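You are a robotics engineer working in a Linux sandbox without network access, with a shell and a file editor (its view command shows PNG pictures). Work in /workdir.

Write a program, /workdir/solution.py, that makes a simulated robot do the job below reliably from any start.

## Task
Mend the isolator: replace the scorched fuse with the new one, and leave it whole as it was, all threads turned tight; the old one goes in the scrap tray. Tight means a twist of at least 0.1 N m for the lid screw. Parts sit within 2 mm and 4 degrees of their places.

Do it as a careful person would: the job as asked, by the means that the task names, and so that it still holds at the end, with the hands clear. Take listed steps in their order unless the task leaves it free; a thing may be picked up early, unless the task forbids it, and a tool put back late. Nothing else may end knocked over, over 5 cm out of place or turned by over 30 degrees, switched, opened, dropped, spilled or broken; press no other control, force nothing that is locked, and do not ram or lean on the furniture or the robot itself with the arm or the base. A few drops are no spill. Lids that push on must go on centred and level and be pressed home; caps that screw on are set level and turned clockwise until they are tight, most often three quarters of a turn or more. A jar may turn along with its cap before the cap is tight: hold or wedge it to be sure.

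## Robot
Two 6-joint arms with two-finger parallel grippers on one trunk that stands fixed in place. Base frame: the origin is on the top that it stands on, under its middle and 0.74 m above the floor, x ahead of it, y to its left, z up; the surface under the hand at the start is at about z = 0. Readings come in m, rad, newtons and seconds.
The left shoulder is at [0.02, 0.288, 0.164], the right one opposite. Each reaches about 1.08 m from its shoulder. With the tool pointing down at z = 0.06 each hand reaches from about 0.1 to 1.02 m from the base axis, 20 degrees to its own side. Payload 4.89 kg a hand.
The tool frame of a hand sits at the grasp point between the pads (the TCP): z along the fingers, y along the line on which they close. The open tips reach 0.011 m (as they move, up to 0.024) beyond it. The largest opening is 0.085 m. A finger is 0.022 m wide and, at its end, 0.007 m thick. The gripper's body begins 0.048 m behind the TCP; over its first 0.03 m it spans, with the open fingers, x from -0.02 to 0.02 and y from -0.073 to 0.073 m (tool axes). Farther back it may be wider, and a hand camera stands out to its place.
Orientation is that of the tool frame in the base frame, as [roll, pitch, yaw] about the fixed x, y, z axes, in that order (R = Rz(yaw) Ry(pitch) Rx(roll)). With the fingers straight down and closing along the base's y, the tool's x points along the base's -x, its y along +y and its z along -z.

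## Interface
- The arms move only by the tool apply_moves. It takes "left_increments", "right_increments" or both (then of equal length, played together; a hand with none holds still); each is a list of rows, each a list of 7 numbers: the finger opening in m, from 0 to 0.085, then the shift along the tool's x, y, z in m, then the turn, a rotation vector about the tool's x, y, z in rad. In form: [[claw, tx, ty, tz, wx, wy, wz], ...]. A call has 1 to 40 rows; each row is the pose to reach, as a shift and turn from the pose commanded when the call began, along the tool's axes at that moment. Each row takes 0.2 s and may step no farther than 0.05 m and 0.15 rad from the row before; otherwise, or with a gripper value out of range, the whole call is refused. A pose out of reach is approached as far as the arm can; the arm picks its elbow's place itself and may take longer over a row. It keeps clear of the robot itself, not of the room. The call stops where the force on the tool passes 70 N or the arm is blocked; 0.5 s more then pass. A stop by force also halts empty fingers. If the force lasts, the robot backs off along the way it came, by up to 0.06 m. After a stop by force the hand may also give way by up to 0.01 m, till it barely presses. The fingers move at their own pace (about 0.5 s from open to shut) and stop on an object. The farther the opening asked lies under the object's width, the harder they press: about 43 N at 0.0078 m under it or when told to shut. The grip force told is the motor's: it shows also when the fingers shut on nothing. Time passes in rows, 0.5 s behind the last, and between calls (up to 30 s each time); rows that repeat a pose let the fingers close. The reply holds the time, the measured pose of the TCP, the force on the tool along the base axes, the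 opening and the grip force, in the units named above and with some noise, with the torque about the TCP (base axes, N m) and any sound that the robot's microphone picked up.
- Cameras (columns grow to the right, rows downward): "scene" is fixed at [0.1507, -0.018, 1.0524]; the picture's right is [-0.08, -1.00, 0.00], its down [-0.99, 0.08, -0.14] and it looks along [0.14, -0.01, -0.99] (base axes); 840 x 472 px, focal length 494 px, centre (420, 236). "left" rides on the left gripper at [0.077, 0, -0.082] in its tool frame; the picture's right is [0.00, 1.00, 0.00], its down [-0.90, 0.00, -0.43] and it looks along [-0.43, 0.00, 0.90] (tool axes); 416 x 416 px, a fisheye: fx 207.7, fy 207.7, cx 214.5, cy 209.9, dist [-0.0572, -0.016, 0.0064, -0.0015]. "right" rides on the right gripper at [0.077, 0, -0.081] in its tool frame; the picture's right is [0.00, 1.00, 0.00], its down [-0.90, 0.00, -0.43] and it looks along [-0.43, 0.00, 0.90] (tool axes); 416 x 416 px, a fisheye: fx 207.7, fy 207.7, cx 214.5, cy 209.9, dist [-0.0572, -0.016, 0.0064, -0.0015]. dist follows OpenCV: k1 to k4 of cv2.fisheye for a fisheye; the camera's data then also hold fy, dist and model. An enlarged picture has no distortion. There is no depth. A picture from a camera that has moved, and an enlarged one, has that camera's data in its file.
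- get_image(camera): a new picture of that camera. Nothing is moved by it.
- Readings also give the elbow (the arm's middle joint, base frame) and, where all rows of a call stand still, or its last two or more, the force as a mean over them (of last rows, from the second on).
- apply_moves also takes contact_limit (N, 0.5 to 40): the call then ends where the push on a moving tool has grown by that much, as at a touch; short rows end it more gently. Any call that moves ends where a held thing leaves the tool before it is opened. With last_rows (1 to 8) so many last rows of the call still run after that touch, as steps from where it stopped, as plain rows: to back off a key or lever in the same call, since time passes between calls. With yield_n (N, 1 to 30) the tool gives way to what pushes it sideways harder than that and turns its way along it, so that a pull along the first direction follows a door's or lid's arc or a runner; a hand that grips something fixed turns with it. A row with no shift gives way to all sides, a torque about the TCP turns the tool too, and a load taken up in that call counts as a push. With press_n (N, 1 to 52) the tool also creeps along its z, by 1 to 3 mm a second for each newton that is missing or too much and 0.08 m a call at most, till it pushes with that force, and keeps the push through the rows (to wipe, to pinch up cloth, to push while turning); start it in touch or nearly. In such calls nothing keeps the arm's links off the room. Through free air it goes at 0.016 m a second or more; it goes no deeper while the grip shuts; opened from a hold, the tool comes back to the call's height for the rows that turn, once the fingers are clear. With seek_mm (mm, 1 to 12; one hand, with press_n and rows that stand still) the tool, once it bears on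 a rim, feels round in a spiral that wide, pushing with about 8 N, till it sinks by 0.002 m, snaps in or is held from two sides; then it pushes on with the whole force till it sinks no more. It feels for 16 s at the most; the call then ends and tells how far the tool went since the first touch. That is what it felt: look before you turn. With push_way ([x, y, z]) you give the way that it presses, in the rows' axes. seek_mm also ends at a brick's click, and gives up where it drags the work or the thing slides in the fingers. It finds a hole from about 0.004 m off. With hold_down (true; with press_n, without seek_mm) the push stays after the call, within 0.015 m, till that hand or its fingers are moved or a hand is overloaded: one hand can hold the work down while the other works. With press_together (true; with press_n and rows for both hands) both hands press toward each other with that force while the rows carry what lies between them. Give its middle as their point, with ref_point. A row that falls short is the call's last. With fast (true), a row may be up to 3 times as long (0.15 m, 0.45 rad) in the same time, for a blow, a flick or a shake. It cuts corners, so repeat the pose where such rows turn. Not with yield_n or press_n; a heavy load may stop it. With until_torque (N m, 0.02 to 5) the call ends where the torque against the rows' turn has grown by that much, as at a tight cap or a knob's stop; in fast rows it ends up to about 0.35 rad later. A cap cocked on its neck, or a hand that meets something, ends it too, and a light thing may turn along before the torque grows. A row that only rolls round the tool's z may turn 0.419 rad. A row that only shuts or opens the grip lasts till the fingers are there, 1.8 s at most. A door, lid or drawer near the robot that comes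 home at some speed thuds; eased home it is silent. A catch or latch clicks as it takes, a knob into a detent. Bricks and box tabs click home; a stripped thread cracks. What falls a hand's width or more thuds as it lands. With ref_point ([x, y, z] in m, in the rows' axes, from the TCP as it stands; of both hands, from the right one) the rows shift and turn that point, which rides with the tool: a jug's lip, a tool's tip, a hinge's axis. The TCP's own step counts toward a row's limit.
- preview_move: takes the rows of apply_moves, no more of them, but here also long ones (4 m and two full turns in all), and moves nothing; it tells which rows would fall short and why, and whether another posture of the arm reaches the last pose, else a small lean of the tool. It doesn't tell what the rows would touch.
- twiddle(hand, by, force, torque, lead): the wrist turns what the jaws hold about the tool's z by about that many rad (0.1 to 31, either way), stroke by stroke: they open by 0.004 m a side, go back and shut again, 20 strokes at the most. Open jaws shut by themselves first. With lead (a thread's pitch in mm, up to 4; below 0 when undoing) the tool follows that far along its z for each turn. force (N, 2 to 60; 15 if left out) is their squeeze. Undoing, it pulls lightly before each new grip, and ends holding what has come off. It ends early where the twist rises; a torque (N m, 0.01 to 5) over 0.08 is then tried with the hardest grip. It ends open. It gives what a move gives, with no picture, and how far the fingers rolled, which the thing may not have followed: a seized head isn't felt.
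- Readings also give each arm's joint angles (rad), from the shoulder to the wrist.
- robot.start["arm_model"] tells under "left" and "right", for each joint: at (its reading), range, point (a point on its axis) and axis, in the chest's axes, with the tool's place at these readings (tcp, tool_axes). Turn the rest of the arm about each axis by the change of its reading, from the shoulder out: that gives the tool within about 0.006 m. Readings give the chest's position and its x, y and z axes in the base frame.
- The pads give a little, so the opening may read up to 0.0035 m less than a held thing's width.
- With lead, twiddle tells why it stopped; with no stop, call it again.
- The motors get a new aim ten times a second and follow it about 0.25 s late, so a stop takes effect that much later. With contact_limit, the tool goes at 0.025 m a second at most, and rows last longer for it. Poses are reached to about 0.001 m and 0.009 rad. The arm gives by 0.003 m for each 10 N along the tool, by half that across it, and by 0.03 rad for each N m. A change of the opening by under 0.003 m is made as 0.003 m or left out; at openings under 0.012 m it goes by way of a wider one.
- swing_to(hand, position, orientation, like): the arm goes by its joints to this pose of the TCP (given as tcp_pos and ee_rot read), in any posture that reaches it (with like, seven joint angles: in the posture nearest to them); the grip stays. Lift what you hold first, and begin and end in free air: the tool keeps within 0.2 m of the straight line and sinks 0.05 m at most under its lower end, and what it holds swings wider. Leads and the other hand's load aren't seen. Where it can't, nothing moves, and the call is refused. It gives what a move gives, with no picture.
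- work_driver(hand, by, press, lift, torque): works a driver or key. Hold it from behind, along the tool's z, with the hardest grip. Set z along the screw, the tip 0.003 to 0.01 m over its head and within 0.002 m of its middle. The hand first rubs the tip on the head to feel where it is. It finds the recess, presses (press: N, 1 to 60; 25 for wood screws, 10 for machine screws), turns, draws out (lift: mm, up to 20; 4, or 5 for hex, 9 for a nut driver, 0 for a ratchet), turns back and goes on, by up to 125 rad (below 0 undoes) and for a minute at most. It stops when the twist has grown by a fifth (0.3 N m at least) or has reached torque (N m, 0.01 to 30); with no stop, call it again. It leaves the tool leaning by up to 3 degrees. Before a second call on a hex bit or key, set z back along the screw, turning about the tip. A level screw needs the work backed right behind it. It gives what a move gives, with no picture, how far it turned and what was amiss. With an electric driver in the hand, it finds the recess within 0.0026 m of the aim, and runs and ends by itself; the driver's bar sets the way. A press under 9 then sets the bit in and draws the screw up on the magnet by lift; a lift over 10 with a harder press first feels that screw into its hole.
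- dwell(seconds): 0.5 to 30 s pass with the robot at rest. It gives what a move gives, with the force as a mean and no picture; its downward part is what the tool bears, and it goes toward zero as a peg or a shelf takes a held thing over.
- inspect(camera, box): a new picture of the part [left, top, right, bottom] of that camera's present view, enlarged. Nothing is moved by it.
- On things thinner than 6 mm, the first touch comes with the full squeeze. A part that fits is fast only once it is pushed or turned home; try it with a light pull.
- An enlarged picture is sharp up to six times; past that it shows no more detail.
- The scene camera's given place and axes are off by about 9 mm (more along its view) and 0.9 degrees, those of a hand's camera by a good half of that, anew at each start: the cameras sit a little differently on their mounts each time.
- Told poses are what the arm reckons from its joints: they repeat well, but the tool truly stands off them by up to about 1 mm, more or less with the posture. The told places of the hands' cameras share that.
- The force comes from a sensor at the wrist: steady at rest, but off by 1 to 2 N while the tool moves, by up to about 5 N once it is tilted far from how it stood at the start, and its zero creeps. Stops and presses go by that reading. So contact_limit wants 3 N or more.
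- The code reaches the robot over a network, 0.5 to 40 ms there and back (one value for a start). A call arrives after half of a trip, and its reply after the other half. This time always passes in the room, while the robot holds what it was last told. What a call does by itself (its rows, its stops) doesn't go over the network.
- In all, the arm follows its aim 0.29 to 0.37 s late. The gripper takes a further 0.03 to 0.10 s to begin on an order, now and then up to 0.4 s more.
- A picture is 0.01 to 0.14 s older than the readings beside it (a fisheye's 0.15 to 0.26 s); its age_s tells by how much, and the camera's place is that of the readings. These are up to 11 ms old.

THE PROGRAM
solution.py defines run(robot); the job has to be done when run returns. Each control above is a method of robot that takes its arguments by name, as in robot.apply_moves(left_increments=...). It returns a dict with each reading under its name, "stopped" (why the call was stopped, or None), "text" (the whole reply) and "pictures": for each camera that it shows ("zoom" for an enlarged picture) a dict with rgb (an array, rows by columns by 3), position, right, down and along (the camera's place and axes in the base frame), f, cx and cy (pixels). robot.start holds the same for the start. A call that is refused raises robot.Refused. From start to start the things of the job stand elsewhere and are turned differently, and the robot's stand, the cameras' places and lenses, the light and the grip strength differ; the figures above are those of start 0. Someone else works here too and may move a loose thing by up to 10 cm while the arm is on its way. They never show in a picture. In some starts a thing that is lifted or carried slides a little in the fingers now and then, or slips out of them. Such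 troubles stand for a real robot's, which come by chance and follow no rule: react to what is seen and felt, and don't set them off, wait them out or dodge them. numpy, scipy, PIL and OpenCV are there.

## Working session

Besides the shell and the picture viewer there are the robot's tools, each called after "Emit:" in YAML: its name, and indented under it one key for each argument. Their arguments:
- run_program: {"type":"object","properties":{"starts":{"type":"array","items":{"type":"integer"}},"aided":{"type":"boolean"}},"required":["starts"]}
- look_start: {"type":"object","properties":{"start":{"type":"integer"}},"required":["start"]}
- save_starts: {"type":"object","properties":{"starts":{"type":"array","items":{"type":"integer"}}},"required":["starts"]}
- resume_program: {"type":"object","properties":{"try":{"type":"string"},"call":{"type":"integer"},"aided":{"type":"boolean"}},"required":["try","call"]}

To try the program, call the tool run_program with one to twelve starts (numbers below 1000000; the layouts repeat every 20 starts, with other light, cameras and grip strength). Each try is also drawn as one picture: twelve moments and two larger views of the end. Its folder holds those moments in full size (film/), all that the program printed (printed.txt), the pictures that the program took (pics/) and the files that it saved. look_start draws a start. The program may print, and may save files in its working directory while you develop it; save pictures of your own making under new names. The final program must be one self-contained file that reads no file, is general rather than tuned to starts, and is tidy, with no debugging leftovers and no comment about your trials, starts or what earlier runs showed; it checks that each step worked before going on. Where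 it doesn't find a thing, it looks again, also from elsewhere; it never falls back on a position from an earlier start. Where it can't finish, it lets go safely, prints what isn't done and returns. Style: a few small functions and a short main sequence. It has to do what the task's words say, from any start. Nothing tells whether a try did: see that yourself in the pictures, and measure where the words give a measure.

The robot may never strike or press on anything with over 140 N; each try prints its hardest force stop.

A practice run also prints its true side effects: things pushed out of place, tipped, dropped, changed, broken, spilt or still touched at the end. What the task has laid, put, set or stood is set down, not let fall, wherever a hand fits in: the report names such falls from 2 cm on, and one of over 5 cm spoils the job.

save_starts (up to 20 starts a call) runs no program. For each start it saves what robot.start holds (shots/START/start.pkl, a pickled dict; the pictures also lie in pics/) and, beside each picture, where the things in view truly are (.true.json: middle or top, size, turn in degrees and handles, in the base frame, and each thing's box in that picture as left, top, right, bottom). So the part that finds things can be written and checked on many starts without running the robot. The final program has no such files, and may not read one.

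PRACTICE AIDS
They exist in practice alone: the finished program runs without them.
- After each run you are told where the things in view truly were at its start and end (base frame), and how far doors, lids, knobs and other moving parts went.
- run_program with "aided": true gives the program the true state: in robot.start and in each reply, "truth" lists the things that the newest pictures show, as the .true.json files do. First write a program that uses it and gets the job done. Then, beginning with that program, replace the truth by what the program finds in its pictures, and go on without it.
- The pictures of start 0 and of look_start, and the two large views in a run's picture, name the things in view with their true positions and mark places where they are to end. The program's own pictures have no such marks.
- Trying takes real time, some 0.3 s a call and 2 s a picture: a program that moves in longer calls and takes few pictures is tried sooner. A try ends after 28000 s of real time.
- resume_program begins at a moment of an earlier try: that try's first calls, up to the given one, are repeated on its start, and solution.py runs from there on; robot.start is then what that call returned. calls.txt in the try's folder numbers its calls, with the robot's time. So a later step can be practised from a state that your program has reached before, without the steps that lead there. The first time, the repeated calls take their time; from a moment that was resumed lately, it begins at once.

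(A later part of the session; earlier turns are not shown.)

```bash
cd /workdir/dev; cat src/a_geom.py src/b0_parts.py src/c_vision.py
```

```text
"""Mend the isolator: swap its scorched fuse for the new one and close it up again."""
from collections import namedtuple
from functools import cached_property

import cv2
import numpy as np
from numpy.linalg import inv, norm
from scipy.optimize import least_squares
from scipy.spatial import ConvexHull
from scipy.spatial.transform import Rotation

UP = np.array([0., 0., 1.])


class Failed(Exception):
    """A step that could not be done."""


# ---------------------------------------------------------------- poses (4 x 4 matrices)

def at(x=0., y=0., z=0., yaw=0.):
    return spin(0, 0, yaw, (x, y, z))


def spin(wx, wy, wz, shift=(0, 0, 0)):
    pose = np.eye(4)
    pose[:3, :3], pose[:3, 3] = Rotation.from_rotvec([wx, wy, wz]).as_matrix(), shift
    return pose


def down(x, y, z, yaw=0., lean=0.):
    """Fingers down; the camera looks along yaw, and a negative lean lowers it."""
    return at(x, y, z, yaw) @ spin(0, np.pi + lean, 0)


def raised(pose, height):
    return at(z=height) @ pose


def carry(pose, points):
    return np.asarray(points, float) @ pose[:3, :3].T + pose[:3, 3]


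def rotvec(pose):
    return Rotation.from_matrix(pose[:3, :3]).as_rotvec()


def heading(pose):
    """Yaw of a level part or of a tool that leans about its closing axis."""
    return np.arctan2(-pose[0, 1], pose[1, 1])


def wrap(angle):
    return (angle + np.pi) % (2 * np.pi) - np.pi


def apart(a, b):
    return norm(a[:2, 3] - b[:2, 3])


# ---------------------------------------------------------------- the things of the job

def both(half, middle=0.):
    return middle - half, middle + half


def cuboid(x, y, z):
    return np.array([(a, b, c) for a in x for b in y for c in z], float)


def post(radius, z, x=0., y=0.):
    return np.array([(x + radius * np.cos(a), y + radius * np.sin(a), c) for a in np.arange(24) * np.pi / 12 for c in z])


def roller(radius, x):
    return post(radius, x)[:, ::-1] + UP * 0.011


def rounded(half_x, half_y, z, radius):
    ball = np.array([v for v in np.ndindex(3, 3, 3) if v != (1, 1, 1)]) - 1.
    core = cuboid(both(half_x - radius), both(half_y - radius), (z[0] + radius, z[1] - radius))
    points = (core[:, None] + radius * ball / norm(ball, axis=1, keepdims=True)).reshape(-1, 3)
    return points[ConvexHull(points).vertices]


class Part:
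    """A thing of the job, with its foot at the origin.

    patches: its shape, as coloured convex bodies, later ones in front
    marks, hues: the colours that it is known by when it stands, and when it has fallen
    topples: other attitudes that it can be in
    grips: poses of the tool; widths: between the fingers, along its x, along its y and from below
    home: its place in the isolator; lead: how deep it goes in; snaps: whether it needs a firm push
    """

    def __init__(self, name, patches, period=np.pi, marks=None, hues=None, topples=(),
                 grips=(), widths=(), home=None, lead=0., snaps=False):
        self.name, self.patches, self.period = name, patches, period
        self.marks, self.hues = marks or patches, hues or patches
        self.grips, self.widths, self.home, self.lead, self.snaps = grips, widths, home, lead, snaps
        self.corners = np.vstack([points for _, points in patches])
        low, high = self.corners.min(axis=0), self.corners.max(axis=0)
        self.middle, self.half = (low + high) / 2, (high - low) / 2
        self.attitudes = [np.eye(4)] + [self.resting(turn) for turn in topples]
        border = np.array([v for v in np.ndindex(5, 5) if {0, 4} & set(v)]) / 2 - 1
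        heights = self.marks[0][1][:, 2]
        self.rise = np.ptp(heights) / 2
        self.ring = np.c_[border * (self.half[:2] + 0.006), np.full(len(border), heights.min() + self.rise)]
        self.spots, random = [], np.random.default_rng(0)
        for colour, points in self.marks:
            a, b = points[random.integers(len(points), size=(2, 24))]
            inside = a + (b - a) * random.random((24, 1))
            self.spots.append((colour, 0.85 * inside + 0.15 * points.mean(axis=0)))

    def resting(self, turn):
        """The turned part on the mat, with its middle over the origin."""
        return at(*-carry(turn, self.middle)[:2], -carry(turn, self.corners)[:, 2].min()) @ turn

    def width(self, grip):
        return self.widths[2 if grip[2, 2] > 0.35 else np.abs(grip[:2, 1]).argmax()]

    def opening(self, grip):
        return min(self.width(grip) + (0.028 if self is DRIVER else 0.014), 0.085)

    def bounds(self, margin=0.):
        return cuboid(*(both(half + margin, middle) for half, middle in zip(self.half, self.middle)))


def pinches(x, z, yaw=0., leans=(0,)):
    """Grips from both sides, with the lowest corner of the fingertips at that height."""
    return [down(x, 0, z + 0.011 * abs(np.sin(lean)), yaw + turn, lean) @ at(z=-0.024) for turn in (0, np.pi) for lean in leans]


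def fuse(name, patches, body, hues):
    marks = [('other', roller(0.011, (-0.029, -0.005))), ('other', roller(0.011, (0.005, 0.029))), *body]
    leans = 0, 0.3, -0.3, 0.55, -0.55, 0.8
    return Part(name, patches, marks=marks, hues=hues, grips=pinches(0, 0.0025, 0, leans) + pinches(0, -0.002, np.pi / 2, leans),
                widths=(0.057, 0.022), home=at(-0.03, 0, 0.0165), lead=0.012, snaps=True)


SLANTS = 0.8, -0.8, 1.05, -1.05, 1.45
LID = Part('lid', [('dark', cuboid(both(0.1), both(0.055), (0.006, 0.01))),
                   ('pale', cuboid(both(0.0427, -0.02), both(0.0112, 0.034), [0.01])),
                   ('yellow', cuboid(both(0.0502, -0.02), both(0.0112, -0.036), [0.01]))], 2 * np.pi,
           grips=pinches(-0.01, 0.011), widths=(0, 0.012), home=at(z=0.046), lead=0.014)
PLUG = Part('plug', [('orange', rounded(0.017, 0.024, (0.0273, 0.0317), 0.001)),
                     ('orange', rounded(0.0111, 0.018, (0, 0.03), 0.0038)),
                     ('orange', rounded(0.008, 0.0197, (0.03, 0.054), 0.003))],
            topples=[spin(np.pi / 2, 0, 0), spin(0, np.pi / 2, 0)],
            grips=pinches(0, 0.034, np.pi / 2, (0, *SLANTS)) + pinches(0, 0.034, 0, SLANTS),
            widths=(0.016, 0.039), home=at(0.048, 0, 0.03), lead=0.025, snaps=True)
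GUARD = Part('guard', [('yellow', cuboid(both(0.0435), both(half, side * middle), z)) for side in (1, -1) for half, middle, z in
                       ((0.009, 0.0287, (0, 0.0045)), (0.001, 0.0208, (0, 0.014)), (0.011, 0.0108, (0.0115, 0.014)))],
             marks=[('yellow', cuboid(both(0.0435), both(0.0377), (0, 0.0045)))],
             topples=[spin(0, 1.2, 0), spin(0, np.pi, 0)],
             grips=pinches(0, 0.0015) + pinches(0, 0.003, 0, (0.5, -0.5, 0.8))
             + [at(yaw=end) @ spin(0, np.pi, 0) @ down(0.02, 0, -0.003, 0, 1.05) @ at(z=-0.0145) for end in (0, np.pi)],
             widths=(0.087, 0.044, 0.075), home=at(-0.03, 0, 0.03), lead=0.012)
NEW_FUSE = fuse('new fuse', [('other', roller(0.0108, (0.005, 0.0286))), ('green', roller(0.0106, both(0.005))),
                             ('pale', roller(0.0108, (-0.0286, -0.005)))],
                [('pale', roller(0.0105, (-0.014, -0.005))), ('pale', roller(0.0105, (0.005, 0.014)))],
                [('white', roller(0.0105, (-0.014, -0.005))), ('white', roller(0.0105, (0.005, 0.014))),
                 ('lime', roller(0.0105, both(0.005))), ('other', roller(0.0105, both(0.0286)))])
OLD_FUSE = fuse('scorched fuse', [('other', roller(0.0108, both(0.0286)))], [('other', roller(0.0105, both(0.006)))],
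                [('brown', roller(0.0105, (-0.0286, -0.005))), ('brown', roller(0.0105, (0.005, 0.0286))),
                 ('black', roller(0.0105, both(0.005)))])
BOX = Part('isolator', [('other', cuboid(both(0.122), both(0.0624), (0, 0.006))),
                        ('other', cuboid(both(0.0995), both(0.0546), (0.006, 0.052)))], 2 * np.pi,
           marks=[('other', cuboid(both(0.0995), both(0.0546), (0, 0.052))),
                  ('dark', cuboid(both(0.012, 0.048), both(0.02), [0.035])),
                  ('orange', cuboid(both(0.007, -0.046), both(0.005, -0.067), [0.033])),
                  ('red', cuboid(both(0.006, 0.048), both(0.005, -0.067), [0.033]))])
TRAY = Part('scrap tray', [('red', rounded(0.065, 0.05, (0, 0.022), 0.003))])
BLOCK = Part('tool block', [('orange', cuboid(both(0.0525), both(0.035), (0, 0.07)))])
DRIVER = Part('screwdriver', [('blue', rounded(0.021, 0.021, (0.113, 0.22), 0.006))],
              grips=[down(0, 0, 0.186, quarter * np.pi / 2, -lean) @ at(z=-0.008)
                     for quarter in range(4) for lean in (0.26, 0.45, 0.6, 0.75)],
              widths=(0.042, 0.042), home=at(z=0.006))
DOCK = Part('screwdriver in its block', BLOCK.patches + [('blue', carry(DRIVER.home, DRIVER.patches[0][1]))])
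BIT = [('black', post(0.0032, (0.014, 0.06))), ('black', np.vstack([post(0.0025, (0.005, 0.015)), [0, 0, 0]]))]


# ---------------------------------------------------------------- seeing

# For each colour, the mix of red, green and blue that falls where a patch of it ends.
CONTRAST = {'orange': (1, -1, 0), 'red': (1, -1, 0), 'yellow': (0.5, 0.5, -1), 'blue': (-0.5, -0.5, 1),
            'pale': (1, 0, 0), 'dark': (0.5, -1, 0), 'other': (1, -1.5, 0.5), 'black': (-0.2, -0.2, -0.6),
            'green': (-1, 1.5, -0.5)}
GRID = np.stack(np.meshgrid(np.arange(-0.05, 0.8, 0.005), np.arange(-0.75, 0.6, 0.005), 0., indexing='ij'), -1)[:, :, 0]


def ramp(value, low, high):
    return np.clip((value - low) / (high - low), 0, 1)


def sample(image, pixels, outside=0.):
    flat = pixels.reshape(-1, 2).astype(np.float32)
    flat = np.pad(flat, ((0, 1024 - len(flat) % 1024), (0, 0))).reshape(-1, 1024, 2)
    values = cv2.remap(image, flat, None, cv2.INTER_LINEAR, borderValue=outside)
    return values.ravel()[:pixels.size // 2].reshape(pixels.shape[:-1])


def camera_pose(data):
    return np.vstack([np.c_[data['right'], data['down'], data['along'], data['position']], [0, 0, 0, 1]])


def project(lens, points):
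    """Pixels of points given in the camera's frame."""
    x, y, z = np.moveaxis(points, -1, 0)
    scale = 1 / np.maximum(z, 0.01)
    if lens.get('model') == 'fisheye':
        radius = np.hypot(x, y) + 1e-9
        angle = np.arctan2(radius, z)
        scale = angle * np.polyval([*lens['dist'][::-1], 1], angle ** 2) / radius
    return np.stack([lens['f'] * x * scale + lens['cx'], lens.get('fy', lens['f']) * y * scale + lens['cy']], -1)


class Picture:
    """A hand camera's picture, placed by the hand's pose and the camera's measured mounting error."""

    def __init__(self, data, hand_pose, gap, mount):
        self.data, self.hand_pose, self.gap = data, hand_pose, gap
        self.rgb = cv2.GaussianBlur(data['rgb'].astype(np.float32), (0, 0), 0.7)
        self.told = camera_pose(data)
        self.to_camera = inv(self.told @ mount)
        self.clear = np.zeros(self.rgb.shape[:2], np.float32)
        self.clear[3:-3, 3:-3] = 1
        for sign in (1, -1):
            self.cover(carry(hand_pose, cuboid(both(0.012), sign * (gap / 2 + np.array([0, 0.01])), (-0.03, 0.026 - 1.8 * gap ** 2))))
            self.cover(carry(hand_pose, cuboid(both(0.016), sign * (gap / 2 + np.array([0.002, 0.035])), (-0.06, -0.012))))
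        self.cover(carry(hand_pose, cuboid((-0.1, 0.02), both(0.075), (-0.065, -0.035))))

    def cover(self, points):
        cv2.fillConvexPoly(self.clear, cv2.convexHull(self.project(points).astype(np.int32)), 0)

    def project(self, points):
        return project(self.data, carry(self.to_camera, points))

    @cached_property
    def colours(self):
        """How much each pixel is of each colour, from 0 to 1."""
        red, green, blue = np.moveaxis(np.log(self.rgb + 8), -1, 0)
        warm, cool, light = red - green, blue - green, np.log(self.rgb.max(axis=2) + 8)
        mat = ramp(-warm, 0.17, 0.3) * ramp(-cool, -0.1, 0.03)
        on_mat = mat > 0.5
        light -= np.median(light[on_mat]) if on_mat.mean() > 0.05 else np.log(135)
        tint = red - blue - (np.median((red - blue)[on_mat]) if on_mat.mean() > 0.05 else -0.3)
        grey = ramp(-np.hypot(warm, cool), -0.3, -0.15)
        return {'green': mat, 'other': 1 - mat,
                'orange': ramp(warm, 0.17, 0.3) * ramp(-cool, 0.08, 0.2),
                'red': ramp(warm, 0.45, 0.7) * ramp(cool, -0.35, -0.2),
                'yellow': ramp(-cool, 0.25, 0.45) * ramp(-np.abs(warm - 0.07), -0.28, -0.16),
                'blue': ramp(cool, 0.12, 0.3) * ramp(-warm, 0, 0.15),
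                'pale': grey * ramp(light, -0.05, 0.2),
                'dark': grey * ramp(-light, -0.25, -0.05) * ramp(light, -1.2, -0.9),
                'black': ramp(-light, 0.5, 0.8),
                'white': grey * ramp(light, 0.2, 0.55),
                'lime': ramp(-warm, 0.3, 0.5) * ramp(-cool, 0.3, 0.42),
                'brown': ramp(-np.abs(tint - 0.57), -0.27, -0.15) * ramp(-light, -0.4, -0.2) * (1 - mat)}

    def likeness(self, colour, points, unseen=0.4):
        image = self.colours[colour] * self.clear + unseen * (1 - self.clear)
        return sample(image.astype(np.float32), self.project(points), unseen)

    def pixels_per_metre(self, point):
        return self.data['f'] / norm(carry(self.to_camera, point))


def placed(poses, points):
    return points @ poses[:, :3, :3].transpose(0, 2, 1) + poses[:, None, :3, 3]


def search(picture, part, poses):
    """Score many poses of a part at once: its colours have to be where it is, and to end round its outline."""
    score = np.ones(len(poses))
    for colour, points in part.spots:
        score *= 0.1 + 0.9 * picture.likeness(colour, placed(poses, points)).mean(axis=1)
    ring = placed(poses, part.ring)
    far = ((ring - ring.mean(axis=1, keepdims=True)) * (ring - picture.told[:3, 3]))[..., :2].sum(axis=2) > 0
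    ring[..., 2] += np.where(far, part.rise, -part.rise)
    return score ** (1 / len(part.spots)) * (1 - picture.likeness(part.marks[0][0], ring).mean(axis=1))


def lattice(centre, span, step, yaws, heights=(0,)):
    """Level poses round a centre pose."""
    offsets = np.arange(-round(span / step), round(span / step) + 1) * step
    places = np.stack(np.meshgrid(offsets, offsets, heights), -1).reshape(-1, 3) + centre[:3, 3]
    return spread(places, [at(yaw=yaw) @ centre for yaw in yaws])


def spread(places, turns):
    poses = np.tile(np.array(turns), (len(places), 1, 1))
    poses[:, :3, 3] = np.repeat(places, len(turns), axis=0)
    return poses


def best_of(pictures, part, poses):
    """The pose that suits the pictures best, and its best score in any one of them."""
    chunks = np.array_split(poses, len(poses) // 20000 + 1)
    scores = np.array([np.concatenate([search(picture, part, chunk) for chunk in chunks]) for picture in pictures])
    best = (scores.mean(axis=0) + scores.max(axis=0)).argmax()
    return poses[best], scores[:, best].max()


def detect(pictures, part, height):
    """The likeliest level pose of a part anywhere on the mat, and its score."""
    colour, points = part.marks[-1]
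    key, circle, found = points.mean(axis=0), post(1, [0])[::2], []
    for picture in pictures:
        places = GRID.reshape(-1, 3) + UP * (height + key[2])
        places = places[picture.likeness(colour, places[:, None] + 0.002 * circle, 0).mean(axis=1) > 0.4]
        places = places[picture.likeness('green', places[:, None] + (norm(part.half[:2]) + 0.03) * circle).mean(axis=1) > 0.3]
        if len(places):
            poses = spread(places, [at(yaw=yaw) for yaw in np.arange(0, part.period, np.pi / 24)]) @ at(*-key)
            poses = lattice(best_of([picture], part, poses)[0], 0.02, 0.005, np.radians(np.arange(-16, 17, 4)))
            found.append(lattice(best_of([picture], part, poses)[0], 0.006, 0.002, np.radians(np.arange(-4, 5, 2))))
    return best_of(pictures, part, np.concatenate(found)) if found else (None, 0.)


def outlines(picture, patches, pose):
    """For each convex patch: its colour, and the visible points of its outline with their normals in the picture."""
    hulls = [picture.project(carry(pose, points)).astype(np.float32) for _, points in patches]
    for index, (colour, points) in enumerate(patches):
        order = cv2.convexHull(hulls[index], returnPoints=False).ravel()
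        corners = hulls[index][np.r_[order, order[0]]]
        length = np.r_[0, np.cumsum(norm(np.diff(corners, axis=0), axis=1))]
        marks = np.linspace(0, length[-1], int(np.clip(length[-1] / 5, 16, 120)), endpoint=False) + 0.5
        rim = np.stack([np.interp(marks, length, axis) for axis in points[np.r_[order, order[0]]].T], 1)
        along = np.diff(corners, axis=0)[np.minimum(np.searchsorted(length, marks) - 1, len(order) - 1)]
        normals = along[:, ::-1] * [1, -1] / (norm(along, axis=1, keepdims=True) + 1e-9)
        free = picture.clear.copy()
        for other, (tint, _) in enumerate(patches):
            if other > index or (other < index and tint == colour):
                cv2.fillConvexPoly(free, cv2.convexHull(hulls[other].round().astype(np.int32)), 0)
        seen = sample(free, picture.project(carry(pose, rim)) + 2 * normals) > 0.99
        if colour in CONTRAST:
            yield colour, rim[seen], normals[seen]


def edges(picture, patches, pose, reach):
    """Outline points, normals, and where along each normal the picture has the edge (nan: nowhere within reach)."""
    steps, found = np.arange(-round(2 * reach) - 2, round(2 * reach) + 3) / 2, []
    for colour, rim, normals in outlines(picture, patches, pose):
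        if not len(rim):
            continue
        pixels = picture.project(carry(pose, rim))
        profile = sample(picture.rgb @ np.float32(CONTRAST[colour]), pixels[:, None] + steps[:, None] * normals[:, None], np.nan)
        fall = np.nan_to_num(profile[:, :-2] - profile[:, 2:])
        peaks = (fall[:, 1:-1] >= fall[:, :-2]) & (fall[:, 1:-1] > fall[:, 2:])
        best = np.argmax(peaks * fall[:, 1:-1] * np.exp(-0.7 * (steps[2:-2] / reach) ** 2), axis=1)
        before, peak, after = (fall[np.arange(len(best)), best + k] for k in range(3))
        offset = steps[2:-2][best] + 0.25 * (before - after) / np.minimum(before - 2 * peak + after, -1e-6)
        offset[(peak < 2.5) | ~peaks[np.arange(len(best)), best]] = np.nan
        found.append((rim, normals, (pixels * normals).sum(1) + offset))
    return [np.concatenate(column) for column in zip(*found)] if found else (np.zeros((0, 3)), np.zeros((0, 2)), np.zeros(0))


def misfit(picture, pose, rim, normals, goal):
    return np.nan_to_num((picture.project(carry(pose, rim)) * normals).sum(1) - goal, nan=99.)


def sharpest(picture, part, poses):
    """Of poses round the middle one, the index of that whose colours and outline suit the picture best."""
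    middle, falls = poses[len(poses) // 2], [np.zeros((len(poses), 1))]
    step = max(1., 0.0012 * picture.pixels_per_metre(carry(middle, part.middle)))
    for colour, rim, normals in outlines(picture, part.patches, middle):
        image = cv2.GaussianBlur(picture.rgb @ np.float32(CONTRAST[colour]), (0, 0), step / 2)
        pixels = picture.project(placed(poses, rim))
        falls.append(sample(image, pixels - step * normals, np.nan) - sample(image, pixels + step * normals, np.nan))
    crisp = np.tanh(np.nan_to_num(np.hstack(falls)).clip(0) / 20).mean(axis=1)
    return (search(picture, part, poses) * (0.1 + crisp)).argmax()


def agreement(picture, patches, pose):
    """The share of the outline that lies on edges, in the direction where it is least."""
    within = max(1.2, 0.0006 * picture.pixels_per_metre(carry(pose, patches[0][1].mean(axis=0))))
    rim, normals, goal = edges(picture, patches, pose, 2 * within)
    good = normals[np.abs(misfit(picture, pose, rim, normals, goal)) < within]
    return np.linalg.eigvals(inv(normals.T @ normals + np.eye(2)) @ good.T @ good).real.min()


def fit(picture, patches, place, slack, reach=0.003):
    """The pose, made by place() of some numbers near zero, that lays the outline on the picture's edges.

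    Each number is drawn toward zero as by one pixel's misfit where it is as large as its slack."""
    numbers = np.zeros(len(slack))
    scale = picture.pixels_per_metre(carry(place(numbers), patches[0][1].mean(axis=0)))
    for share in (1, 0.7, 0.4, 0.25):
        width = max(reach * share * scale, 2.5)
        matches = edges(picture, patches, place(numbers), width)

        def errors(values):
            error = misfit(picture, place(values * slack), *matches)[np.isfinite(matches[2])]
            return np.r_[error, values]
        numbers = least_squares(errors, numbers / slack, loss='cauchy', f_scale=width / 4, max_nfev=20).x * slack
    return place(numbers)


def locate(picture, part, guess, span, heights=(0,), tilt=1e-5):
    """The pose of a resting part near a guess."""
    poses = lattice(guess, span, 0.002, np.arange(-8, 9) * min(0.002 / part.half.max(), 0.03), heights)
    near = poses[sharpest(picture, part, poses)] @ at(*part.middle)
    slack = np.array([0.005, 0.005, 0.005 if len(heights) > 1 else 1e-6, tilt, tilt, 0.1])
    return fit(picture, part.patches, lambda n: near @ spin(*n[3:], n[:3]) @ at(*-part.middle), slack)


def overlap(pictures, patches, poses, size=128):
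    """Score poses, up to 1, by how well the patches cover their colours and how little of these lies just round them."""
    colours = sorted({colour for colour, _ in patches})
    votes, area = np.zeros((len(colours), len(poses))), np.full((len(colours), len(poses)), 10.)
    for picture in pictures:
        for row, colour in enumerate(colours):
            match, clear = (cv2.resize(np.float32(image), (size, size), interpolation=cv2.INTER_AREA).ravel()
                            for image in (picture.colours[colour] * picture.clear, picture.clear))
            shapes = [(picture.project(placed(poses, points)) + 0.5) * size / len(picture.rgb) - 0.5
                      for tint, points in patches if tint == colour]
            shapes = [np.int32(16 * shape - 8 * np.sign(shape - shape.mean(axis=1, keepdims=True))) for shape in shapes]
            for index, group in enumerate(zip(*shapes)):
                mask = np.zeros((size, size), np.float32)
                for shape in group:
                    cv2.fillConvexPoly(mask, cv2.convexHull(shape), 1, shift=4)
                inside, halo = mask.ravel(), (cv2.dilate(mask, np.ones((7, 7))) - mask).ravel()
                votes[row, index] += inside @ match - (halo @ match) * (colour != 'other')
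                area[row, index] += inside @ (0.7 * clear + 0.3)
    return np.prod(0.02 + (votes / area).clip(0), axis=0) ** (1 / len(colours))


def locate_fallen(pictures, part, last, span):
    """The pose, in any attitude, of a part that came down within the span of a pose, and its score."""
    random, found, centre = np.random.default_rng(0), [], carry(last, part.middle)[:2]
    corners = np.vstack([part.corners, [0, 0, 0]]) - part.middle

    def poses(numbers, attitude):
        result = np.tile(np.eye(4), (len(numbers), 1, 1))
        result[:, :3, :3] = Rotation.from_euler('xyz', numbers[:, 3:]).as_matrix() @ attitude[:3, :3]
        result[:, :3, 3] = np.c_[numbers[:, :2], numbers[:, 2] - placed(result, corners)[..., 2].min(axis=1)]
        return result @ at(*-part.middle)
    for attitude in part.attitudes:
        numbers = random.normal(size=(3000, 6)) * random.choice([0.15, 0.4, 1], (3000, 1)) * [span, span, 0, 0.1, 0.1, 2]
        numbers += [*centre, 0, 0, 0, heading(last)]
        numbers[:, 2] = random.uniform(-0.02, 0.06, 3000)
        for step in np.geomspace(0.008, 0.0004, 24):
            numbers[:, :3] = numbers[:, :3].clip([*centre - 2 * span, 0], [*centre + 2 * span, 0.07])
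            scores = overlap(pictures, part.hues, poses(numbers, attitude)) - numbers[:, 2]
            scores -= 0.03 * norm(numbers[:, 3:5], axis=1) + 0.03 * norm(numbers[:, :2] - centre, axis=1) / span
            order = np.argsort(-scores)[:24]
            best = poses(numbers[order], attitude)[0], scores[order[0]]
            changes = random.normal(size=(288, 6)) * step * np.r_[1, 1, 2, [1.5 / part.half.max()] * 3]
            numbers = np.vstack([numbers[order], numbers[order].repeat(12, axis=0) + changes * (random.random((288, 6)) < 0.6)])
        found.append(best)
    return max(found, key=lambda result: result[1])


def calibrate(views, part, pose):
    """The camera's mounting error, from pictures of one resting part taken from all sides."""
    level = [*pose[:2, 3], heading(pose)]
    matches = []
    for picture in views:
        near = best_of([picture], part, lattice(pose, 0.03, 0.003, np.radians([-4, -2, 0, 2, 4]), (-0.012, 0, 0.012)))[0]
        near = locate(picture, part, near, 0.008, np.arange(-2, 3) * 0.006)
        matches.append(edges(picture, part.patches, near, 2.5))

    def errors(n):
        for picture in views:
            picture.to_camera = inv(picture.told @ spin(*n[3:6], n[6:9]))
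        found = [misfit(picture, at(n[0], n[1], pose[2, 3], n[2]), *m)[np.isfinite(m[2])] for picture, m in zip(views, matches)]
        return np.r_[np.concatenate(found), n[3:6] / 0.02, n[6:9] / 0.01]
    result = least_squares(errors, [*level, 0, 0, 0, 0, 0, 0], x_scale='jac', loss='soft_l1')
    result = least_squares(errors, result.x, x_scale='jac', loss='cauchy', f_scale=0.6)
    n = result.x
    return spin(*n[3:6], n[6:9]), at(n[0], n[1], pose[2, 3], n[2]), np.median(np.abs(result.fun))
```

```bash
cd /workdir/dev; cat src/d_arm.py src/e_bench.py
```

```text
# ---------------------------------------------------------------- arms

WRIST = (0, 0, -0.242)
Shape = namedtuple('Shape', 'swing roll balls leeway')


def arm_shape(side, pose):
    """Swing angle, wrist roll, link spheres and the joints' leeway (as a length) at a tool pose; None if out of reach."""
    base, z = np.array([0.06, -0.42 * side, 0.164]), pose[:3, 2]
    wrist = carry(pose, WRIST)
    dx, dy, _ = wrist - base
    if np.hypot(dx, dy) < 0.14:
        return None
    swing = np.arctan2(dy, dx) - side * np.arcsin(0.134 / np.hypot(dx, dy))
    out = np.array([np.cos(swing), np.sin(swing), 0])
    inward = side * np.cross(UP, out)
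    link = -side * np.cross(inward, z)
    link /= max(norm(link), 1e-6)
    knuckle = wrist - 0.1 * link
    fore = knuckle - 0.127 * inward
    reach, rise = (fore - base) @ out, (fore - base)[2]
    span = np.hypot(reach, rise)
    if not 0.14 < span < 0.8:
        return None
    pitch = np.arctan2(rise, reach) + np.arccos((0.425 ** 2 + span ** 2 - 0.392 ** 2) / (0.85 * span))
    elbow = base + 0.425 * (np.cos(pitch) * out + np.sin(pitch) * UP)
    centres = np.vstack([base, np.linspace(base, elbow, 7) + 0.145 * inward, np.linspace(elbow, fore, 7), knuckle, wrist])
    roll = np.arctan2(pose[:3, 0] @ np.cross(z, link), -pose[:3, 0] @ link)
    leeway = min(0.2 * (3.05 - abs(roll)), np.hypot(dx, dy) - 0.16, span - 0.16, 0.8 - span)
    return Shape(swing, roll, np.c_[centres, np.full(len(centres), 0.065)], leeway)


GRIPPER = np.array([[0, 0.035, -0.06, 0.033], [0, -0.035, -0.06, 0.033], [0, 0, -0.11, 0.047],
                    [0, 0, -0.175, 0.05], [0.08, 0, -0.095, 0.032]])
POST = (at(-0.025, 0, 0.5), np.array([0.095, 0.04, 0.5]))


def box_distance(points, pose, half):
    outside = np.abs(carry(inv(pose), points)) - half
    return norm(np.maximum(outside, 0), axis=1) + np.minimum(outside.max(axis=1), 0)


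class Hand:
    """One arm with its gripper and camera."""

    def __init__(self, robot, name):
        self.robot, self.name = robot, name
        self.side = 1 if name == 'right' else -1
        self.claw = 0.085
        self.mount = np.eye(4)
        self.load, self.hold, self.bias, self.heard = None, np.eye(4), np.eye(4), ''
        self.read(robot.start)
        self.lens = robot.start['pictures'][name]
        self.camera = inv(self.pose) @ camera_pose(self.lens)

    def read(self, reply):
        self.pose = np.eye(4)
        self.pose[:3, :3] = Rotation.from_euler('xyz', reply[self.name + '_ee_rot']).as_matrix()
        self.pose[:3, 3] = reply[self.name + '_tcp_pos']
        self.force = np.array(reply[self.name + '_ft_force'])
        self.moment = np.array(reply[self.name + '_moment'])
        self.gap = reply[self.name + '_finger_gap']
        self.stopped = reply['stopped']
        self.heard += ' '.join(line for line in reply['text'].splitlines() if 'heard' in line)

    @property
    def held(self):
        """The pose of the load."""
        return self.pose @ self.hold

    @property
    def slipped(self):
        return self.load and self.gap < self.load.width(inv(self.hold)) - 0.006

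    def extras(self):
        """Spheres for the fingers and the load, in the tool's frame."""
        balls = [[0, sign * (self.gap / 2 + 0.005), z, 0.013] for sign in (1, -1) for z in (0.011, -0.015)]
        if self.load:
            points = np.vstack([self.load.ring, self.load.bounds(), [0, 0, 0]])
            balls += list(np.c_[carry(self.hold, points), np.zeros(len(points))])
        return np.array(balls)

    def rows(self, poses):
        steps = [inv(self.pose) @ pose for pose in poses]
        return {self.name + '_increments': [[self.claw, *map(float, s[:3, 3]), *map(float, rotvec(s))] for s in steps]}

    def play(self, poses, **options):
        """Run through the poses, one row each; False if the call was stopped."""
        while poses:
            poses = [pose for pair in zip([self.pose] + poses, poses) for pose in line(*pair, 0.047)]
            self.read(self.robot.apply_moves(**self.rows(poses[:20]), **options))
            poses = poses[20:]
            if self.slipped or 'left the tool' in str(self.stopped):
                raise Failed('something slipped out of the fingers')
            if self.stopped:
                return False
        return True

    def slide(self, goal, step=0.04, rest=0, **options):
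        return self.play(line(self.pose, goal, step) + [goal] * rest, **options)

    def touch(self, goal, force, step=0.002):
        """Go slowly toward the goal; True if something is met on the way."""
        return not self.slide(goal, step, rest=1, contact_limit=force)

    def dwell(self, seconds):
        self.read(self.robot.dwell(seconds=seconds))

    def jaws(self, opening):
        self.claw = opening
        self.play([self.pose] * 3)

    def press(self, force, goal=None, rows=6, **options):
        """Push the load straight down with that force; gives the height that it has then."""
        way = [float(v) for v in -self.pose[2, :3]]
        self.play([self.pose if goal is None else goal] * rows, press_n=force, push_way=way, **options)
        return self.held[2, 3]

    def settle(self, goal, point=(0, 0, 0), within=0.0003):
        """Go to the goal and correct until a point that rides with the tool is in place."""
        for _ in range(4):
            self.slide(goal, rest=1)
            if norm(carry(goal, point) - carry(self.pose, point)) < within:
                break

    def wide(self):
        return Picture(self.robot.get_image(camera=self.name)['pictures'][self.name], self.pose, self.gap, self.mount)

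    def zoom(self, points):
        """An enlarged picture that takes in the points."""
        pixels = project(self.lens, carry(inv(self.pose @ self.camera @ self.mount), points))
        half, centre = np.clip(np.ptp(pixels, axis=0).max() / 2, 33, 120), len(self.lens['rgb']) / 2
        middle = np.clip((pixels.min(axis=0) + pixels.max(axis=0)) / 2, half, 2 * centre - 1 - half)
        while norm(np.abs(middle - centre) + half) > 1.08 * centre:
            middle += 0.05 * (centre - middle)
        reply = self.robot.inspect(camera=self.name, box=[int(v) for v in (*(middle - half), *(middle + half))])
        return Picture(reply['pictures']['zoom'], self.pose, self.gap, self.mount)

    def load_picture(self):
        """A picture of the load, and the tool's pose as the camera has it at this short range."""
        picture = self.zoom(carry(self.held, self.load.bounds(0.008)))
        LOG[-1].update(kind='gauge', part=self.load.name, guess=self.pose @ self.bias @ self.hold) #DEV
        return picture, self.pose @ self.bias

    def note_look(self):
        """Note how the load looks right after it was gripped, while its hold is known."""
        part, (picture, tool) = self.load, self.load_picture()
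        seen = fit(picture, part.patches, lambda n: tool @ at(*n) @ self.hold, np.full(3, 0.001))
        print('   bias', part.name, (inv(self.pose) @ seen @ inv(self.hold))[:3, 3] * 1e3, round(agreement(picture, part.patches, seen), 2)) #DEV
        if agreement(picture, part.patches, seen) > 0.55:
            self.bias = inv(self.pose) @ seen @ inv(self.hold)

    def gauge(self):
        """Look whether the load has slid or swivelled between the pads, and if so, measure how it sits now."""
        part, (picture, tool) = self.load, self.load_picture()
        pads, kept = tool @ at(z=0.008), tool @ self.hold

        def slid(pose, x, z, turn):
            return pads @ spin(0, turn, 0, (x, 0, z)) @ inv(pads) @ pose

        def fitted(start, slack):
            return fit(picture, part.patches, lambda n: slid(start, *n), np.array(slack))
        steps = np.arange(-6, 7)
        grid = np.array([slid(kept, 0.0015 * x, 0.002 * z, 0.03 * turn) for x in steps for z in steps for turn in steps])
        sunk = [fitted(raised(kept, -drop), (0.0001, 0.002, 0.002)) for drop in (0, 0.004, 0.008, 0.012)]
        poses = [kept, *sunk, fitted(grid[sharpest(picture, part, grid)], (0.001, 0.001, 0.01))]
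        scores = np.array([agreement(picture, part.patches, pose) for pose in poses]) - [0, 0.1, 0.12, 0.12, 0.15, 0.35]
        p = poses[scores.argmax()]; print('   gauge', part.name, scores.round(2), np.r_[(inv(tool) @ p - self.hold)[[0, 2], 3] * 1e3, np.degrees(rotvec(inv(kept) @ p)[:2].sum())].round(1)) #DEV
        self.hold = inv(tool) @ poses[scores.argmax()]


def line(start, goal, step=0.04):
    shift, turn = goal[:3, 3] - start[:3, 3], rotvec(inv(start) @ goal)
    count = int(max(norm(shift) / step, norm(turn) / 0.13)) + 1
    return [at(*shift * k) @ start @ spin(*turn * k) for k in np.arange(1, count + 1) / count]


def sweep(side, start, goal, bulge):
    """Rows from start to goal that take the wrist straight (bulge None) or round the arm's base, without winding it up."""
    base = np.array([0.06, -0.42 * side])
    ends = [complex(*(carry(pose, WRIST)[:2] - base)) for pose in (start, goal)]
    yaw = sum(arm_shape(side, goal)[:2]) - sum(arm_shape(side, start)[:2])
    yaw += wrap(heading(goal) - heading(start) - yaw)
    rest = rotvec(inv(at(yaw=yaw) @ start) @ goal)
    count = int(max((1.3 * abs(ends[1] - ends[0]) + 2 * (bulge or 0)) / 0.045, (abs(yaw) + norm(rest)) / 0.125)) + 1
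    poses = []
    for k in np.arange(1, count + 1) / count:
        point = ends[0] + (ends[1] - ends[0]) * k
        if bulge is not None:
            point = ends[0] * (ends[1] / ends[0]) ** k
            point *= 1 + bulge * np.sin(np.pi * k) / abs(point)
        pose = at(z=(goal[2, 3] - start[2, 3]) * k, yaw=yaw * k) @ start @ spin(*rest * k)
        poses.append(at(*(base + [point.real, point.imag] - carry(pose, WRIST)[:2])) @ pose)
    return poses


# ---------------------------------------------------------------- the bench and the ways across it

Way = namedtuple('Way', 'cost room rows')
HIGH = 0.37
LEAFLET_LEAN = (0.4, 0, 0)
REST = {'right': down(0.37, -0.3, HIGH), 'left': down(0.38, 0.47, HIGH)}


class Bench:
    """The two hands and what is known of the things before them."""

    def __init__(self, robot):
        self.right, self.left = Hand(robot, 'right'), Hand(robot, 'left')
        self.where, self.fitted, self.fallen = {}, {PLUG, LID, GUARD, OLD_FUSE}, None
        self.free = self.from_tall = np.ones(GRID.shape[:2], np.float32)

    def on_map(self, image, points, outside=0.):
        return sample(image, (points[..., 1::-1] - GRID[0, 0, 1::-1]) / 0.005, outside)

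    def survey(self):
        """Look over the whole mat; notes its free part and where the tall leaflet stands."""
        pictures = []
        for y in sorted((-0.45, -0.15, 0.15), reverse=bool(self.right.pose[1, 3] > -0.15)):
            self.travel(self.right, down(0.37, y, HIGH))
            pictures.append(self.right.wide())
        taken = np.uint8(np.max([picture.likeness('green', GRID, 0) for picture in pictures], axis=0) < 0.5)
        large = cv2.morphologyEx(taken, cv2.MORPH_OPEN, np.ones((35, 35), np.uint8))
        tall = cv2.dilate(large, np.ones((9, 9), np.uint8)) * taken * (GRID[..., 0] > 0.37)
        self.free, self.from_tall = (0.005 * cv2.distanceTransform(np.uint8(1 - m), cv2.DIST_L2, 5) for m in (taken, tall))
        return pictures

    def clearance(self, hand, pose, ignore=(), moving=False):
        """The least distance of an arm from all else; on the move, its fingers and load count too."""
        shape = arm_shape(hand.side, pose)
        if shape is None:
            return -1.
        tool = np.vstack([GRIPPER, hand.extras()])
        tool = np.c_[carry(pose, tool[:, :3]), tool[:, 3]]
        balls = np.vstack([tool if moving else tool[:len(GRIPPER)], shape.balls])
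        centres, radii = balls[:, :3], balls[:, 3]
        from_leaflet = self.on_map(self.from_tall, centres - np.outer(centres[:, 2], LEAFLET_LEAN), 1.)
        gaps = [centres[:, 2], box_distance(centres, *POST), np.maximum(from_leaflet, centres[:, 2] - 0.27)]
        gaps += [box_distance(centres, place @ at(*part.middle), part.half)
                 for part, place in self.where.items() if part not in ignore and part is not hand.load]
        other = self.left if hand is self.right else self.right
        others = np.vstack([np.c_[carry(other.pose, GRIPPER[:, :3]), GRIPPER[:, 3]], arm_shape(other.side, other.pose).balls])
        return min((np.min(gaps, axis=0) - radii).min(), between(balls, others), between(tool, shape.balls[:5]) - 0.025, shape.leeway)

    def best_way(self, hand, start, goal):
        """The shortest way that leaves room."""
        best = Way(np.inf, -1, [])
        for rows in sorted(ways(hand.side, start, goal), key=len):
            if len(rows) < best.cost:
                rooms = np.array([self.clearance(hand, pose, moving=True) for pose in rows])
                way = Way(len(rows) + (np.maximum(0.025 - rooms, 0) ** 2).sum() / 0.004 ** 2, rooms.min(), rows)
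                best = min(best, way, key=lambda way: way.cost)
        return best

    def travel(self, hand, goal):
        """Go to the goal; where no direct way is free, by way of the hand's resting place."""
        way = self.best_way(hand, hand.pose, goal)
        for like in (hand.pose, goal, REST[hand.name]):
            if way.room < 0:
                via = at(*(REST[hand.name] - like)[:3, 3]) @ like
                there, on = self.best_way(hand, hand.pose, via), self.best_way(hand, via, goal)
                detour = Way(there.cost + on.cost, min(there.room, on.room), there.rows + on.rows)
                way = min(way, detour, key=lambda way: way.cost)
        if way.room < 0.005: print('!! tight', round(way.room, 3), goal[:3, 3]) #DEV
        if way.room < -0.02 or not hand.play(way.rows + [goal]):
            raise Failed('the way is blocked')
        if norm(hand.pose[:3, 3] - goal[:3, 3]) > 0.003:
            print('!! short', (hand.pose - goal)[:3, 3] * 1e3) #DEV
            hand.touch(goal, 10)
        if norm(hand.pose[:3, 3] - goal[:3, 3]) > 0.005:
            raise Failed('the arm does not get there')

    def ranked(self, hand, options, ignore=()):
        """Of options (cost, the tool poses it needs, value), the values of those with room for the arm, best first."""
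        rooms = np.array([min(self.clearance(hand, pose, ignore) for pose in poses) for _, poses, _ in options])
        order = np.argsort([cost for cost, _, _ in options] + 5. * (rooms < 0) - 40 * np.minimum(rooms, 0.03), kind='stable')
        if len(order) and rooms[order[0]] < 0.01: print('!! choose', rooms[order[0]].round(3), options[order[0]][1][0][:3, 3]) #DEV
        if not np.any(rooms > -0.008):
            raise Failed('there is no room for the arm')
        return [options[k][2] for k in order if rooms[k] > -0.008]

    def choose(self, hand, options, ignore=()):
        return self.ranked(hand, options, ignore)[0]


def ways(side, start, goal):
    """Lists of rows to the goal: up to some level, across and down."""
    for level in (0, 0.12, 0.17, 0.23, 0.3, HIGH, 0.45):
        over = [raised(pose, max(0, level - pose[2, 3])) for pose in (start, goal)]
        if all(arm_shape(side, pose) for pose in over) and not 0 < level <= min(start[2, 3], goal[2, 3]):
            for bulge in (None, 0, 0.06, 0.15):
                yield line(start, over[0]) + sweep(side, *over, bulge) + line(over[1], goal)


def between(balls, others):
    return (norm(balls[:, None, :3] - others[:, :3], axis=2) - balls[:, 3:] - others[:, 3]).min()
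```

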